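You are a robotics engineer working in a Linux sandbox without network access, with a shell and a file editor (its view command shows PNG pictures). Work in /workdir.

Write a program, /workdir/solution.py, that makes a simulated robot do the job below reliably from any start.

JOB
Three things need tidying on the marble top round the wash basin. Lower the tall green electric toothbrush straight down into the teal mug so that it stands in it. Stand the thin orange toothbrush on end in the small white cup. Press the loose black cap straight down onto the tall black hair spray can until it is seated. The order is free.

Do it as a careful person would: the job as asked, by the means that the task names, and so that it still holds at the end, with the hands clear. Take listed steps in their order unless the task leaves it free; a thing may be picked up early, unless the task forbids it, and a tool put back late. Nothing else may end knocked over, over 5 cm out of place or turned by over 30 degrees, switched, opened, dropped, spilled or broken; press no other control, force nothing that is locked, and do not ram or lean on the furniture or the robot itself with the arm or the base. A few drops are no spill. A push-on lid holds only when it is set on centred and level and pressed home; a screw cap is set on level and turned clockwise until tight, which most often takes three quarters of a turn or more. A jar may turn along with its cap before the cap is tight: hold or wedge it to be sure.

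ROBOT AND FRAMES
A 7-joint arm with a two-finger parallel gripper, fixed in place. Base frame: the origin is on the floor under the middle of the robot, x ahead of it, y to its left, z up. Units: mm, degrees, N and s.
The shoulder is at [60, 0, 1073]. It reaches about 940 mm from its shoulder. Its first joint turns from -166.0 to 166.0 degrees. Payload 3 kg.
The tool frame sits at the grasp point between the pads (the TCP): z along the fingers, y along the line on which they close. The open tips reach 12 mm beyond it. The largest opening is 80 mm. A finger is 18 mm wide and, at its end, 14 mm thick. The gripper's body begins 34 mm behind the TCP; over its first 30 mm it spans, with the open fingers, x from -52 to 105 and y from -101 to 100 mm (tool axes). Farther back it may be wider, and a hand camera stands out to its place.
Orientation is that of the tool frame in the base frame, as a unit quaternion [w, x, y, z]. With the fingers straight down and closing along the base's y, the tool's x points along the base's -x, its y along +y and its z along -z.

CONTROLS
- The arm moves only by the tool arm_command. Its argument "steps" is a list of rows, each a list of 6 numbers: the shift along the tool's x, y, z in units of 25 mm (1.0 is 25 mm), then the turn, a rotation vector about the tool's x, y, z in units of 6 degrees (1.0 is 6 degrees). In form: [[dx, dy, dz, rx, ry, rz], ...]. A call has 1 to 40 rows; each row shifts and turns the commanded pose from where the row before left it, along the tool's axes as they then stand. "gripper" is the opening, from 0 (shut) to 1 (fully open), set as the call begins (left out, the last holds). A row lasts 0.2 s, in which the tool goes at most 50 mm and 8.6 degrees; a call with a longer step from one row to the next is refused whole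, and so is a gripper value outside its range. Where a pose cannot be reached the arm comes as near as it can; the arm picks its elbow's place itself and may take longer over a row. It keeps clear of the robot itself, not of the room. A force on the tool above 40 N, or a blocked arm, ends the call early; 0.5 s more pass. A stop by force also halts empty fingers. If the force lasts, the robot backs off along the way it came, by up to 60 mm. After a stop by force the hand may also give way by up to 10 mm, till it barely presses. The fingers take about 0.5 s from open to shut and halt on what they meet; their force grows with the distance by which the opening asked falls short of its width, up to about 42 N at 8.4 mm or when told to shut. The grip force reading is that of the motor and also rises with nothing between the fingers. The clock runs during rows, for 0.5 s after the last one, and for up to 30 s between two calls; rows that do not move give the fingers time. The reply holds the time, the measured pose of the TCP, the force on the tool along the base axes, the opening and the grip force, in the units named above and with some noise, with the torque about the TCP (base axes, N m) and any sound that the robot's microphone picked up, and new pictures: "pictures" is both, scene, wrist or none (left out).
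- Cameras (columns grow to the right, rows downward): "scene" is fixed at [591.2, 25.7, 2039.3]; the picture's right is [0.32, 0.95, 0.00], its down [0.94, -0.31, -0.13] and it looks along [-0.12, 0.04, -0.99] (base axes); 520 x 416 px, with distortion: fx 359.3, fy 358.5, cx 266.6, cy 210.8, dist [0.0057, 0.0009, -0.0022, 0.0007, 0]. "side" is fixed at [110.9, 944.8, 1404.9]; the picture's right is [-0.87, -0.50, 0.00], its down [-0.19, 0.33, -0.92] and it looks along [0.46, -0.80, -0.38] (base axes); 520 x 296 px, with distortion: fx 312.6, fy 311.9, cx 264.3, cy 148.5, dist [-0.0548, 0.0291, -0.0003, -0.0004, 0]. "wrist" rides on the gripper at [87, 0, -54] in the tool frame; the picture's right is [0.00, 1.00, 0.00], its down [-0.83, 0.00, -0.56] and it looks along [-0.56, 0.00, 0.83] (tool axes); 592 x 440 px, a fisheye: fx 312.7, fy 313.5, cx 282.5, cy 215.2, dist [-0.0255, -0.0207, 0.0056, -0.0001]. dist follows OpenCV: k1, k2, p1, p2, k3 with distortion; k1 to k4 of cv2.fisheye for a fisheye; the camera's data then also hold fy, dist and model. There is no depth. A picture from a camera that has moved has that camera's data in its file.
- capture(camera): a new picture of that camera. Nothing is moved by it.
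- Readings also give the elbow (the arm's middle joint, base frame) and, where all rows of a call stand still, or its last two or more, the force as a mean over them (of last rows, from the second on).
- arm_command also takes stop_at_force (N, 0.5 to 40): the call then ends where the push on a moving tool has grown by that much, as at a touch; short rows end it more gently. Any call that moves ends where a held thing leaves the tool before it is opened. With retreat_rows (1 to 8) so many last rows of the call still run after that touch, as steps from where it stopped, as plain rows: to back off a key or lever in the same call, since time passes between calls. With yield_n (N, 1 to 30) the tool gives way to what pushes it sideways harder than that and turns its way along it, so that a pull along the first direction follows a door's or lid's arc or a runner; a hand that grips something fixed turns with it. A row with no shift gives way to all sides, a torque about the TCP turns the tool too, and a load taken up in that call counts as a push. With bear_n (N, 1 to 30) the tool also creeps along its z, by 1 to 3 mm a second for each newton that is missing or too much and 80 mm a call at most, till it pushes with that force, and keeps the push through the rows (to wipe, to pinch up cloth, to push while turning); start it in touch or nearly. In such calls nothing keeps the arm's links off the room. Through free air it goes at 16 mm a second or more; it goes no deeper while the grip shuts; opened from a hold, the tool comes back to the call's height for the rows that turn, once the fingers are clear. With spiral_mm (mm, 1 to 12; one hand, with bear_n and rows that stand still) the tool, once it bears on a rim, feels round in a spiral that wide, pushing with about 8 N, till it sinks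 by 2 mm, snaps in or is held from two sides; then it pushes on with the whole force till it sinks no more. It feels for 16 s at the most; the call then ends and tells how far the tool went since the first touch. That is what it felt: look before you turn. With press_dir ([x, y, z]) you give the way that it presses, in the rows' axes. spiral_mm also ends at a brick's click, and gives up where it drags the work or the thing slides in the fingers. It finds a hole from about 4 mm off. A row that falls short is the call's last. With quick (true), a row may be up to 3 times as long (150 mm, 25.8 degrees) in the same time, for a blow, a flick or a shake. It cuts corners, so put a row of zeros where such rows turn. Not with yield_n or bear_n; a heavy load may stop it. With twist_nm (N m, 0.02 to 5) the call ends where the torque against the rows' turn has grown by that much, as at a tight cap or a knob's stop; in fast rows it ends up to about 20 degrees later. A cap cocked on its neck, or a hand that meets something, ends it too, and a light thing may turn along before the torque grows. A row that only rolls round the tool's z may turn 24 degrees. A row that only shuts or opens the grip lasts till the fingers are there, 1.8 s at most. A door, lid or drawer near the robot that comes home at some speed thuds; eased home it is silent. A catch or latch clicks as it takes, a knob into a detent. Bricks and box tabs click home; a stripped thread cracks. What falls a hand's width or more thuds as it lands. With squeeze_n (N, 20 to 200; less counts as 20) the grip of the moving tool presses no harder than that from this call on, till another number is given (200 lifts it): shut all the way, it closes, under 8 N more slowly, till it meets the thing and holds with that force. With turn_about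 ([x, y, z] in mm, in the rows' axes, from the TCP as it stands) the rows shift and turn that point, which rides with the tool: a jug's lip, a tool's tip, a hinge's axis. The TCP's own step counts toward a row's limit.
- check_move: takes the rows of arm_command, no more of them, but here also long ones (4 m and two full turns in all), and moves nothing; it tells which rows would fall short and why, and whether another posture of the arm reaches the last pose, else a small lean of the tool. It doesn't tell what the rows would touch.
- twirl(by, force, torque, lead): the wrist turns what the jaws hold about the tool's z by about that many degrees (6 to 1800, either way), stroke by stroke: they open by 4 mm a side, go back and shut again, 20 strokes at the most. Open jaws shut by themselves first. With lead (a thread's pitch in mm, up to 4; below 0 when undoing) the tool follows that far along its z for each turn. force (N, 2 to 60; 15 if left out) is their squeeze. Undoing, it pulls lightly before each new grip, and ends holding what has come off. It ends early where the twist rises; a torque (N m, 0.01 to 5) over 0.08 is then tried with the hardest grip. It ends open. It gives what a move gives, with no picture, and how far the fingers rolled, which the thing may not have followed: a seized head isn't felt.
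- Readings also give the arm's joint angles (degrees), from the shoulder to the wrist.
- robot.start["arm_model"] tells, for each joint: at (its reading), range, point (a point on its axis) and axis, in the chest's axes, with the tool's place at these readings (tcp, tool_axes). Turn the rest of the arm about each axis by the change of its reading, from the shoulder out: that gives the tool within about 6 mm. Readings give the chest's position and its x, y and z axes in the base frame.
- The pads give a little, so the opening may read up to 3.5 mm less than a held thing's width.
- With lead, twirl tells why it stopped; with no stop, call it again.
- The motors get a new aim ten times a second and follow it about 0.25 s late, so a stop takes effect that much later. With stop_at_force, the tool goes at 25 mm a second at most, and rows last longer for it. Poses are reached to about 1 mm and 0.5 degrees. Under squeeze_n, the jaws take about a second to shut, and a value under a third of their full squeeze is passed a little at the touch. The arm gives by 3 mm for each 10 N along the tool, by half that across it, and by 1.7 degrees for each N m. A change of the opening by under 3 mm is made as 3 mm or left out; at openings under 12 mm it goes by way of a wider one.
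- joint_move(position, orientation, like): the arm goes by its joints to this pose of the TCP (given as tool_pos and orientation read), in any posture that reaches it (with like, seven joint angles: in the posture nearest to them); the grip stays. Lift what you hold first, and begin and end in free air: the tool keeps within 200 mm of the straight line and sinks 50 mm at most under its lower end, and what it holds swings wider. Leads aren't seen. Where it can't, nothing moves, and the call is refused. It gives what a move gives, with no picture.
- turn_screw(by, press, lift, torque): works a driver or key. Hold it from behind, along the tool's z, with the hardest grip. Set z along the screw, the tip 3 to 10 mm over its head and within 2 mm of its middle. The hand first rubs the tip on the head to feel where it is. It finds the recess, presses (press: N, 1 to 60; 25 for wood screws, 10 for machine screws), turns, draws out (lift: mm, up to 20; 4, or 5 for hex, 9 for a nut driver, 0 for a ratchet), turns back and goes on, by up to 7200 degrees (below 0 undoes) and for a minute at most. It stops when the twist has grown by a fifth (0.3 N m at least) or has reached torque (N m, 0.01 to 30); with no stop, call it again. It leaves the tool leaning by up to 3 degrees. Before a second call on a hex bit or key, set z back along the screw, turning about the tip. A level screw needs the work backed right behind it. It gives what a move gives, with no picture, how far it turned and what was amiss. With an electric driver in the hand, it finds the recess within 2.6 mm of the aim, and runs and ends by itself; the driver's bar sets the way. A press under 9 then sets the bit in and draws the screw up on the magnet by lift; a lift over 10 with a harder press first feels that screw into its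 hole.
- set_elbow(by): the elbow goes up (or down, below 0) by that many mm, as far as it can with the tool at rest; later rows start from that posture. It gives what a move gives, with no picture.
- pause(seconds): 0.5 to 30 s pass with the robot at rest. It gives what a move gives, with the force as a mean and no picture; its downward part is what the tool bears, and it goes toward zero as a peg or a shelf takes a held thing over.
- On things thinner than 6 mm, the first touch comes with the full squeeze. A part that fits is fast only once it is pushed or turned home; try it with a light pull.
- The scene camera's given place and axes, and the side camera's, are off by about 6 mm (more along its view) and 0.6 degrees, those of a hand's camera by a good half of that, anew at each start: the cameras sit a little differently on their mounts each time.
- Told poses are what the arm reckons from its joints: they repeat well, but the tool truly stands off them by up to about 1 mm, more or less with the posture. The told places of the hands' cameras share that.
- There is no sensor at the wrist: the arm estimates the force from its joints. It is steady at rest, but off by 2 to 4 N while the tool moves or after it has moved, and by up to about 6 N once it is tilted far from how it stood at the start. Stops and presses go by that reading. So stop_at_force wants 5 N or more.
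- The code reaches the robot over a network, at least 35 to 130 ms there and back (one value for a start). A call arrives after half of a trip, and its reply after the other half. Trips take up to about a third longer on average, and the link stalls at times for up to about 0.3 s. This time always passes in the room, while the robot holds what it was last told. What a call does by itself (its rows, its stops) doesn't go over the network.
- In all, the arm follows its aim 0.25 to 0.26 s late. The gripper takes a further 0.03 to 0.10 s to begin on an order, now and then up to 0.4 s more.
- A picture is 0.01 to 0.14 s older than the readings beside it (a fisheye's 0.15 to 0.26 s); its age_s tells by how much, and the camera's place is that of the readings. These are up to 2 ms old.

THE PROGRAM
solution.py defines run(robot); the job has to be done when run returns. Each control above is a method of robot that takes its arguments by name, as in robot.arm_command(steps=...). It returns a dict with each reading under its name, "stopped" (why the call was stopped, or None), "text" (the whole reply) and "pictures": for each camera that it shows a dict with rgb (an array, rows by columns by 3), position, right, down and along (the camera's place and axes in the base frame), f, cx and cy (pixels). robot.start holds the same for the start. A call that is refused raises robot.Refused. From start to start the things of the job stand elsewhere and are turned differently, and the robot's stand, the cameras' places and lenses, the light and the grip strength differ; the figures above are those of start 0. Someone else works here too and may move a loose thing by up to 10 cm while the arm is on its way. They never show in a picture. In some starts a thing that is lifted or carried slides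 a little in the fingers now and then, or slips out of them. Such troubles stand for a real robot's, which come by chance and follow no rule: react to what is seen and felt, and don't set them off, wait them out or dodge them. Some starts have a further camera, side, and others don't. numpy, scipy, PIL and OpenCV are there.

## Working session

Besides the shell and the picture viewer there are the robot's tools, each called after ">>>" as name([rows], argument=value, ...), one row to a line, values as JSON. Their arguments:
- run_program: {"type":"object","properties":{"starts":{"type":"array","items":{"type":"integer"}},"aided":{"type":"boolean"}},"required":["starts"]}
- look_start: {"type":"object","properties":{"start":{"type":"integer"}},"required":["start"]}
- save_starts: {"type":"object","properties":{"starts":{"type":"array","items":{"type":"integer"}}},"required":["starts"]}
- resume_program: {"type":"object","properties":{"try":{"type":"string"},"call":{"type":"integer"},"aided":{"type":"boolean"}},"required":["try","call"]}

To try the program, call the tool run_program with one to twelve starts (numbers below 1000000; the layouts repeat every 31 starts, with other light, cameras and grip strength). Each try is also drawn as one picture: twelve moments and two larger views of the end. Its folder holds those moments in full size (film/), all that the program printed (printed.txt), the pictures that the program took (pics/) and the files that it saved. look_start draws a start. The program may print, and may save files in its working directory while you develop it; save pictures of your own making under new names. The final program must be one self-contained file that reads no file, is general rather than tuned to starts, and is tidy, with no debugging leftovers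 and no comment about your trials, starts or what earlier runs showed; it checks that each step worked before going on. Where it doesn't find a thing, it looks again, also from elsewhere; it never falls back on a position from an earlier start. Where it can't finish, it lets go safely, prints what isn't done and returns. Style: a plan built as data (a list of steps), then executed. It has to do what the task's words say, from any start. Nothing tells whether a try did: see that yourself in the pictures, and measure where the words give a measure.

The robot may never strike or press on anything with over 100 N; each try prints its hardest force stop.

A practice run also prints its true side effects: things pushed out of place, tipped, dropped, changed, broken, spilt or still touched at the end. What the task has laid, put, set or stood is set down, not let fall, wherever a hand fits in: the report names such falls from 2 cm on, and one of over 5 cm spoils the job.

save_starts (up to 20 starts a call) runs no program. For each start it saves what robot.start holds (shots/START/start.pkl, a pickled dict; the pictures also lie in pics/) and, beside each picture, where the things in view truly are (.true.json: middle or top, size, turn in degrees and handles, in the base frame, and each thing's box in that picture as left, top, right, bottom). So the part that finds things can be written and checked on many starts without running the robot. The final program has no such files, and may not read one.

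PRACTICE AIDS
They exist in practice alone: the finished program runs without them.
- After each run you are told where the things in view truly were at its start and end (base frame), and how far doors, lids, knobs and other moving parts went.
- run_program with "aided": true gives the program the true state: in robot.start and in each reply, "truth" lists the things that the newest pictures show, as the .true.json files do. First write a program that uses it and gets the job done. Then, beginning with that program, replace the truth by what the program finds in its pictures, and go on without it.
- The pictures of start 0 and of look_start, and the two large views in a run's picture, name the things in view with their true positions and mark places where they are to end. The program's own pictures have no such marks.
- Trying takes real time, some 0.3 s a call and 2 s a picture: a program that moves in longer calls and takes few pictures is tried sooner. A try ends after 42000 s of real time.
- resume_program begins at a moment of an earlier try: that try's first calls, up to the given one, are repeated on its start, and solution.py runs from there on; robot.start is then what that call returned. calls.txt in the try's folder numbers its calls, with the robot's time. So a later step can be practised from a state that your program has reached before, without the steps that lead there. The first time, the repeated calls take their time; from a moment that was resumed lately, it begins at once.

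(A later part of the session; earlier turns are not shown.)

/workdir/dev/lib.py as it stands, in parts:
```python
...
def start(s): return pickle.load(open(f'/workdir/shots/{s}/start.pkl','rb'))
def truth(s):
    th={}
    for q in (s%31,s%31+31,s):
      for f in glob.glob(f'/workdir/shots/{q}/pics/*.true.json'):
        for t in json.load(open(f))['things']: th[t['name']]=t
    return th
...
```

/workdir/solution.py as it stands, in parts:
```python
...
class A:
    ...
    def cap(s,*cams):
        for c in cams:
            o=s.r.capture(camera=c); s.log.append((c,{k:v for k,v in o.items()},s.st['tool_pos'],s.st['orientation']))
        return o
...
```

View /workdir/tmp/b.png

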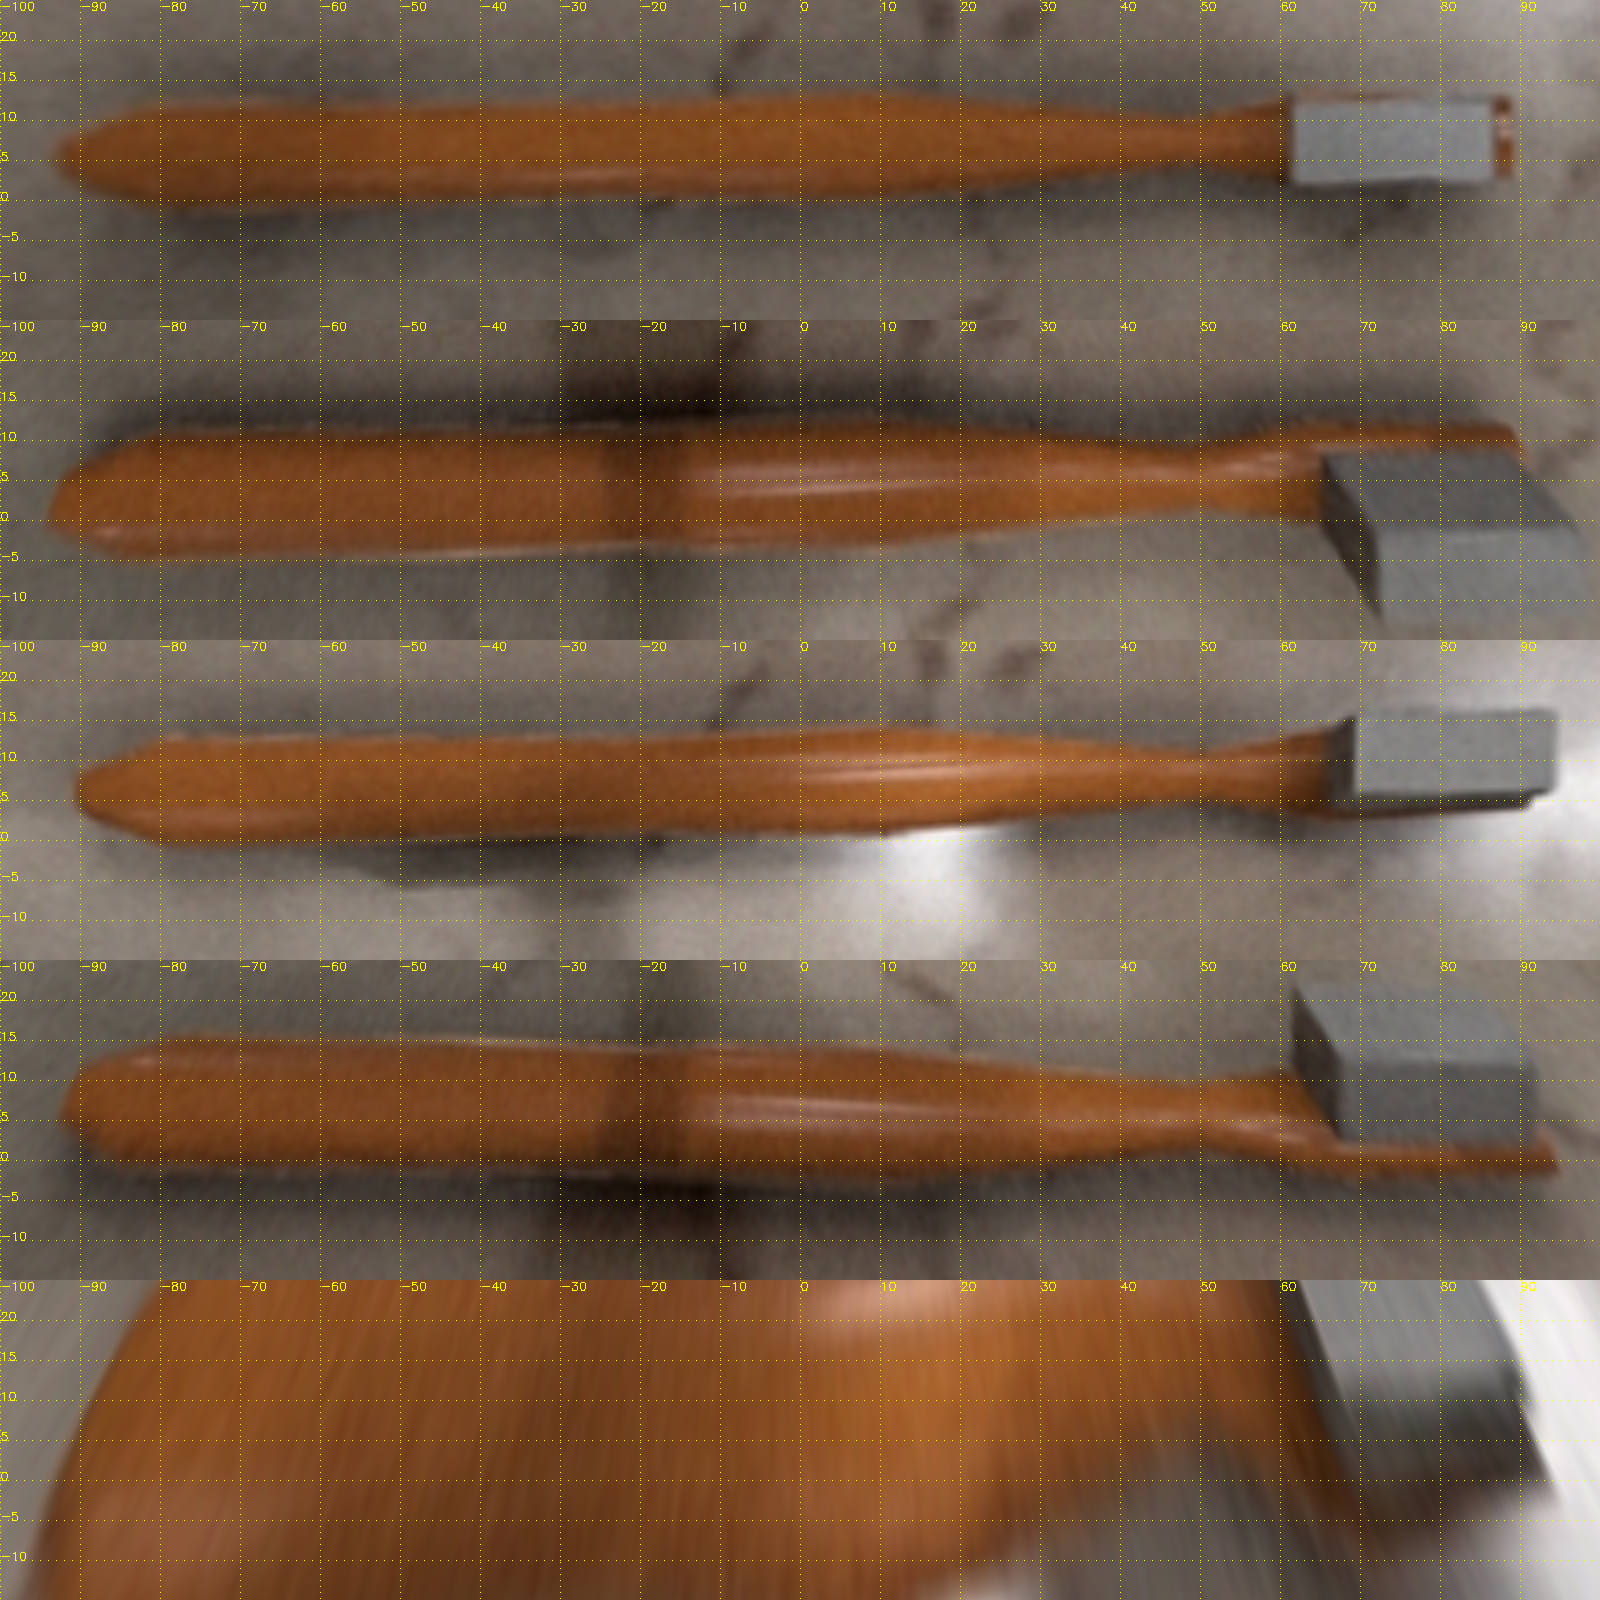

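View /workdir/tmp/a.jpg

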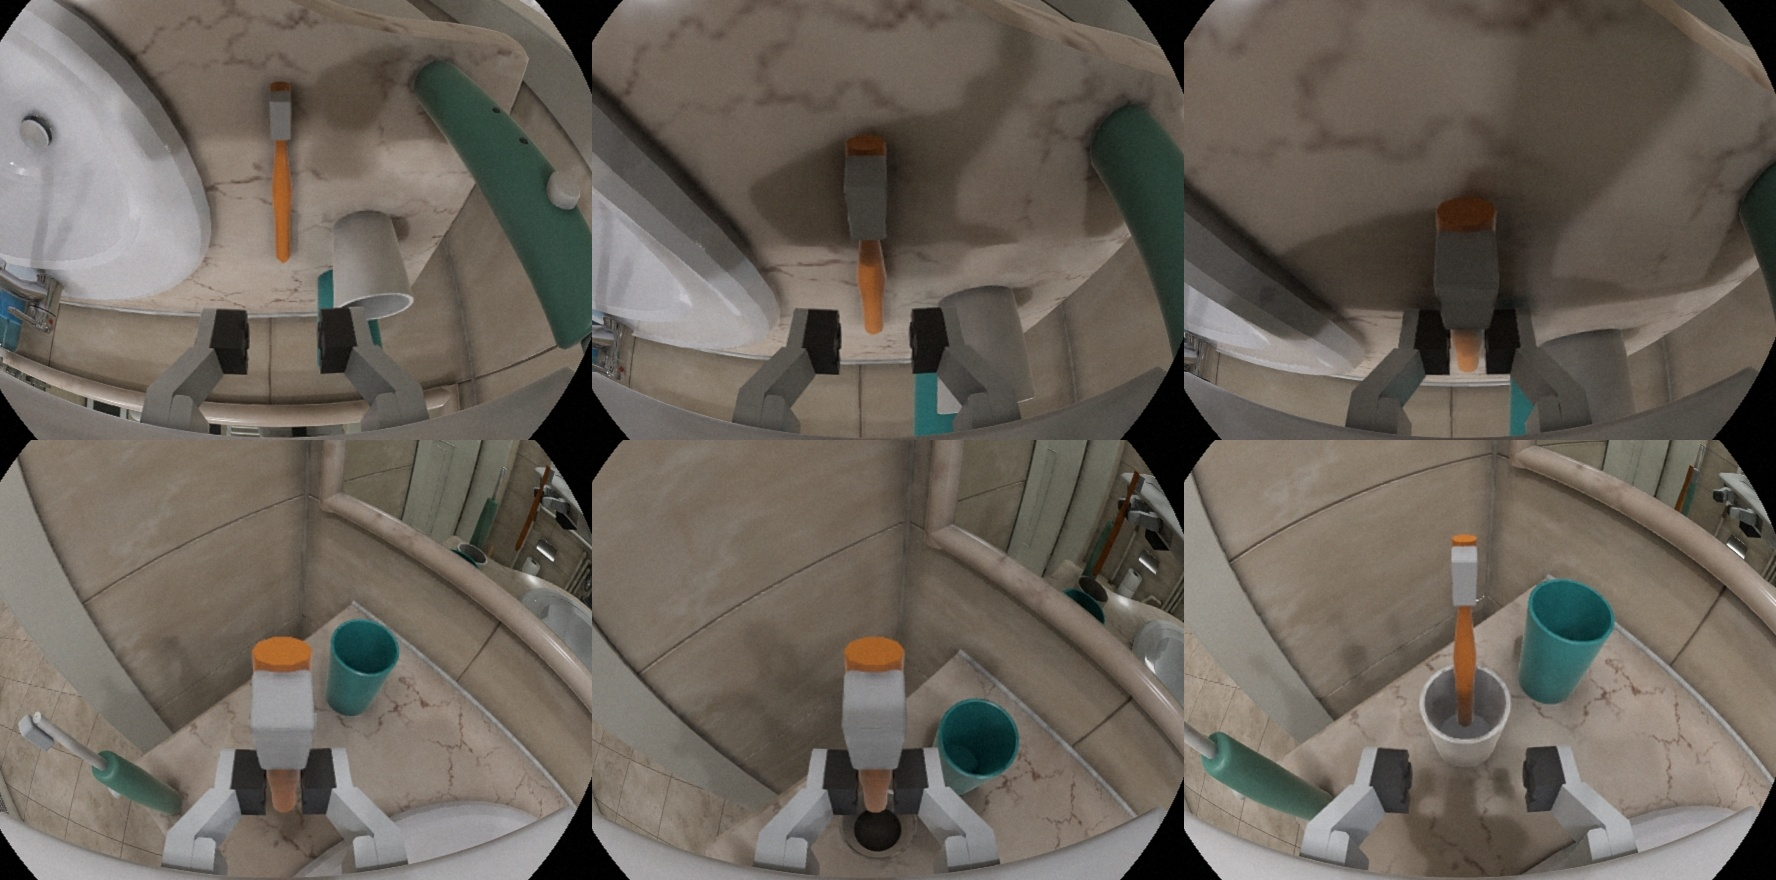

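```bash
cd /workdir
mkdir -p src; cat > build.sh <<'E'
#!/bin/bash
cd /workdir
python3 - "$1" <<'P'
import glob,sys
s='\n\n\n'.join(open(f).read().strip('\n') for f in sorted(glob.glob('src/*.py')))+'\n'
open('dev/sol.py','w').write(s)
if sys.argv[1]: s+='\n\n'+open('dev/wrap.py').read()+('' if sys.argv[1]=='dev' else open(sys.argv[1]).read())
open('solution.py','w').write(s)
P
E
chmod +x build.sh
cat > src/10_base.py <<'E'
"""Tidy the wash basin: electric toothbrush into the mug, thin toothbrush into the cup, cap onto the can.

Lengths are in mm, angles in degrees, and places in the robot's base frame unless said otherwise.
"""
import itertools
from collections import namedtuple
from dataclasses import dataclass, replace

import cv2
import numpy as np
from scipy.optimize import least_squares
from scipy.spatial.transform import Rotation

UP = np.array([0.0, 0.0, 1.0])


class Trouble(Exception):
    """An attempt cannot go on as planned."""


# ---------------------------------------------------------------- geometry

def unit(v):
    return v / np.maximum(np.linalg.norm(v, axis=-1, keepdims=True), 1e-9)


def turn(vector):
    """Rotation matrix of a rotation vector in degrees."""
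    return Rotation.from_rotvec(np.asarray(vector, float), degrees=True).as_matrix()


def turn_vector(rot):
    return Rotation.from_matrix(rot).as_rotvec(degrees=True)


def turn_between(a, b):
    """The smallest rotation that takes direction a to direction b."""
    normal = np.cross(a, b)
    return turn(unit(normal) * np.degrees(np.arctan2(np.linalg.norm(normal), a @ b)))


def angle_between(a, b):
    return float(np.degrees(np.arccos(np.clip(unit(a) @ unit(b), -1, 1))))


def heading(degrees):
    a = np.radians(degrees)
    return np.stack([np.cos(a), np.sin(a), np.zeros_like(a)], -1)


def bearing(v):
    return float(np.degrees(np.arctan2(v[1], v[0])))


def hand_turn(azimuth, tilt, camera_ahead):
    """Tool axes with the fingers tilted from straight down towards the azimuth, closing level."""
    sides = 1.0 if camera_ahead else -1.0
    return turn([0, 0, azimuth]) @ turn([0, -tilt, 0]) @ np.diag([sides, -sides, -1.0])


class Pose(namedtuple("Pose", "pos rot")):
    def shifted(self, by):
        return Pose(self.pos + by, self.rot)

    def backed(self, distance):
        return self.shifted(-distance * self.rot[:, 2])

    def towards(self, other, share):
        swing = turn(share * turn_vector(self.rot.T @ other.rot))
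        return Pose(self.pos + share * (other.pos - self.pos), self.rot @ swing)

    def gap(self, other):
        return float(np.linalg.norm(other.pos - self.pos)), float(np.linalg.norm(turn_vector(self.rot.T @ other.rot)))


# ---------------------------------------------------------------- the things

# A piece of a turned solid between two heights along its axis. The cue names the colour that tells it
# from what is around it, and edges says which of its Sides, Foot ring and Top ring show as an outline.
Part = namedtuple("Part", "h0 r0 h1 r1 cue edges")
Model = namedtuple("Model", "name height radius parts")

ELECTRIC = Model("electric toothbrush", 218, 15, (
    Part(0, 14.2, 100, 14.5, "green", "SF"), Part(100, 14.5, 139, 11.8, "green", "ST"),
    Part(146, 4.6, 218, 3.2, "pale", "S")))
BRUSH = Model("orange toothbrush", 180, 6, (
    Part(2, 2.5, 10, 5.9, "orange", "SF"), Part(10, 5.9, 102, 5.9, "orange", "S"),
    Part(102, 6.0, 140, 3.1, "orange", "S"), Part(140, 3.1, 150, 4.6, "orange", "S")))
MUG = Model("teal mug", 95, 35, (Part(0, 28.5, 95, 34.5, "teal", "SFT"),))
CUP = Model("white cup", 70, 30, (
    Part(0, 27, 70, 30, "pale", "SFT"), Part(70, 26.5, 70, 26.5, "hollow", "R")))
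CAN = Model("spray can", 198, 24, (
    Part(0, 23.5, 169, 23.5, "black", "SFT"), Part(186, 7, 198, 7, "bright", "ST")))
CAP = Model("black cap", 40, 24, (Part(0, 24, 40, 23.3, "black", "SFT"),))
SOAP = Model("soap dispenser", 188, 42, (Part(4, 32, 105, 32, "blue", "SF"),))
GEL = Model("shower gel", 197, 45, (Part(85, 36, 112, 36, "olive", "L"), Part(168, 14, 194, 14, "bright", "ST")))
SHAMPOO = Model("shampoo", 166, 36, (Part(140, 15, 164, 15, "navy", "SFT"),))
VESSEL_FLOOR = 4.0
CAP_SEAT = 170.0


@dataclass(frozen=True)
class Thing:
    """A model at a place: the middle of its foot and the direction from there to its top."""
    model: Model
    foot: np.ndarray
    axis: np.ndarray

    def at(self, height):
        return self.foot + np.multiply.outer(height, self.axis)

    @property
    def tilt(self):
        return angle_between(self.axis, UP)

    def seen_from(self, pose):
        return replace(self, foot=(self.foot - pose.pos) @ pose.rot, axis=self.axis @ pose.rot)

    def carried_by(self, pose):
        return replace(self, foot=pose.pos + pose.rot @ self.foot, axis=pose.rot @ self.axis)

    def offset(self, other):
        """The largest shift of either end between two places of the same thing."""
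        ends = np.array([0.0, self.model.height])
        return float(np.linalg.norm(self.at(ends) - other.at(ends), axis=1).max())


# ---------------------------------------------------------------- the vanity

COUNTER = 880.0
RIM_HEIGHT = 13.0
BASIN = np.array([232.0, 266.0])
BACK_EDGE = 279.0
COUNTER_HALF_WIDTH = 480.0
WING_FRONT = -97.0


def ellipse_distance(xy, half_axes):
    """Signed distance from an ellipse about the origin, good near its edge."""
    k = np.linalg.norm(xy / half_axes, axis=-1)
    return k * (k - 1) / np.maximum(np.linalg.norm(xy / half_axes ** 2, axis=-1), 1e-9)


class Vanity:
    """The wash stand's own frame: origin on the counter level mid-basin, x towards the mirror."""

    def __init__(self, x, y, yaw):
        self.origin, self.yaw, self.rot = np.array([x, y, COUNTER]), yaw, turn([0, 0, yaw])

    def local(self, points):
        return (points - self.origin) @ self.rot

    def world(self, points):
        return np.asarray(points, float) @ self.rot.T + self.origin

    @staticmethod
    def edge_margin(p):
        """How far inside the counter's outline local points lie."""
        front = np.maximum(p[..., 0] - WING_FRONT, -ellipse_distance(p[..., :2] - [60, 0], np.array([350.0, 385.0])))
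        return np.minimum(np.minimum(BACK_EDGE - p[..., 0], COUNTER_HALF_WIDTH - np.abs(p[..., 1])), front)

    def marble_margin(self, p):
        return np.minimum(self.edge_margin(p), ellipse_distance(p[..., :2], BASIN))

    def spots(self, step, margin):
        """A grid of places on the marble."""
        x, y = np.meshgrid(np.arange(-300, BACK_EDGE, step), np.arange(-COUNTER_HALF_WIDTH, COUNTER_HALF_WIDTH, step))
        p = np.stack([x.ravel(), y.ravel(), np.zeros(x.size)], -1)
        return self.world(p[self.marble_margin(p) > margin])
E
cat > src/40_chain.py <<'E'
# ---------------------------------------------------------------- kinematics

class Chain:
    """The arm's joints as told by the robot; every method works on a batch of postures."""

    def __init__(self, start):
        model = start["arm_model"]
        axes, origin = np.array(start["chest axes"], float), np.array(start["chest position"], float)
        self.rest = np.array(model["at"], float)
        self.low, self.high = np.array(model["range"], float).T
        self.points = np.array(model["point"]) @ axes + origin
        self.axes = unit(np.array(model["axis"]) @ axes)
        self.tcp = np.array(model["tcp"]) @ axes + origin
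        self.tool = Rotation.from_matrix((np.array(model["tool_axes"]) @ axes).T).as_matrix()
        self.shoulder = self.points[0]

    def forward(self, q):
        """Tool place and axes, and a point and the direction of every joint's axis."""
        rot, shift = np.tile(np.eye(3), (len(q), 1, 1)), np.zeros((len(q), 3))
        points, axes = np.empty((len(q), 7, 3)), np.empty((len(q), 7, 3))
        for i, (point, axis) in enumerate(zip(self.points, self.axes)):
            points[:, i], axes[:, i] = rot @ point + shift, rot @ axis
            k, a = np.cross(np.eye(3), axis), np.radians(q[:, i] - self.rest[i])[:, None, None]
            rot = rot @ (np.eye(3) + np.sin(a) * k + (1 - np.cos(a)) * (k @ k))
            shift = points[:, i] - rot @ point
        return rot @ self.tcp + shift, rot @ self.tool, points, axes

    def pose(self, q):
        pos, rot, _, _ = self.forward(q[None])
        return Pose(pos[0], rot[0])

    def strain(self, q):
        """0 for a joint in mid range, 1 at its end, signed."""
        return (2 * q - self.low - self.high) / (self.high - self.low)

    def solve(self, pos, rot, q, rounds, ease):
        """Postures near q that reach the poses; the first rounds also raise the elbow and ease the joints."""
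        for k in range(rounds):
            at, axes_at, points, axes = self.forward(q)
            error = np.hstack([(pos - at) / 300, np.radians(turn_vector(rot @ axes_at.transpose(0, 2, 1)))])
            jac = np.concatenate([np.cross(axes, at[:, None] - points) / 300, axes], 2)
            pull = np.zeros_like(q)
            if k < ease:
                rise = np.cross(axes, points[:, 3:4] - points)[..., 2] * (np.arange(7) < 3) / 300
                pull = 0.3 * rise - 0.25 * self.strain(q) ** 5
            rest = error - np.einsum("nji,nj->ni", jac, pull)
            gain = np.linalg.solve(jac.transpose(0, 2, 1) @ jac + 1e-3 * np.eye(6), rest[..., None])
            step = pull + (jac @ gain)[..., 0]
            step *= 0.4 / np.maximum(np.abs(step).max(1, keepdims=True), 0.4)
            q = np.clip(q + np.degrees(step), self.low + 3, self.high - 3)
        return q, np.linalg.norm(error, axis=1) * 300 < 1.0

    def seeds(self, pos):
        """Elbow-up postures towards a place, with the wrist turned every which way."""
        azimuth = bearing(pos - self.shoulder)
        return np.array([[azimuth, 15, 0, 100, roll, 35, spin] for roll in (-110, 0, 110) for spin in (-150, -45, 60)])
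E
cat > dev/wrap.py <<'E'
import pickle as _pickle, time as _time
class _Spy:
    def __init__(s, robot):
        s._r, s.start, s.Refused, s.log = robot, robot.start, robot.Refused, []
        s._note('start', {}, robot.start); s.n = 0
    def _note(s, name, kw, o):
        s.log.append((name, kw, o))
    def __getattr__(s, name):
        def call(**kw):
            s.n += 1
            try: o = getattr(s._r, name)(**kw)
            except s.Refused as e:
                print('   #%d REFUSED %s %s' % (s.n, name, e)); raise
            s._note(name, dict(kw, n=s.n), o)
            if o.get('stopped') or o.get('heard'): print('   #%d %s stop=%s heard=%s F=%s at %s' % (s.n, name, str(o.get('stopped'))[:70], o.get('heard'), o.get('ft_force'), o.get('tool_pos')))
            return o
        return call
_run = globals().get('run')
def run(robot):
    spy = _Spy(robot); t = _time.process_time(); globals()['SPY'] = spy
    try: _run(spy)
    finally:
        print('cpu %.0f s' % (_time.process_time() - t))
        for n, k, o in spy.log:
            for p in (o.get('pictures') or {}).values():
                p['rgb'] = cv2.imencode('.png', np.asarray(p['rgb'])[:, :, ::-1])[1].tobytes()
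        _pickle.dump(spy.log, open('log.pkl', 'wb'))
E
cat >> dev/lib.py <<'E'
def loadlog(d):
    log=pickle.load(open(d+'/log.pkl','rb'))
    for n,k,o in log:
        for p in (o.get('pictures') or {}).values():
            p['rgb']=cv2.imdecode(np.frombuffer(p['rgb'],np.uint8),1)[:,:,::-1].copy()
    return log
def vanity_true(s):
    t=truth(s);cup=t['rinsing cup'];yaw=round((cup['yaw']%360)-180);a=np.radians(yaw);R=np.array([[np.cos(a),-np.sin(a)],[np.sin(a),np.cos(a)]])
    return t,yaw,R
E
cat > dev/t_survey.py <<'E'
def _run(robot):
    ch=Chain(robot.start);st=robot.start
    def go(pose):
        nonlocal st
        q0=np.array(st['joint angles']);seeds=np.vstack([q0,ch.seeds(pose.pos)])
        q,ok=ch.solve(pose.pos[None],pose.rot[None],seeds,50,40)
        c=np.abs(q-q0).max(1)/200+(ch.strain(q)**6).sum(1)+1e3*~ok;q=q[c.argmin()]
        o=Rotation.from_matrix(pose.rot).as_quat(scalar_first=True)
        robot.joint_move(position=pose.pos.tolist(),orientation=o.tolist(),like=q.tolist())
        st=robot.arm_command(steps=[[0]*6]*2,pictures='wrist');return st
    o=go(Pose(np.array([330,0,1350.]),hand_turn(0,0,False)))
    robot.capture(camera='scene')
    T={t['name']:t for t in robot.start['truth']};T.update({t['name']:t for t in o['truth']})
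    cup=T['rinsing cup'];yaw=round((cup['yaw']%360)-180);c=np.array(cup.get('top',cup.get('centre')))
    V=Vanity(*(c+turn([0,0,yaw])@[-74,-415,0])[:2],yaw)
    for p,az,tilt,ah in (((20,250,300),20,0,False),((20,-250,300),-15,0,False),((0,-170,290),-45,45,True),((-20,190,290),50,45,True)):
        go(Pose(V.world(p),hand_turn(yaw+az,tilt,ah)))
E
./build.sh dev/t_survey.py
```

```text
(no output)
```

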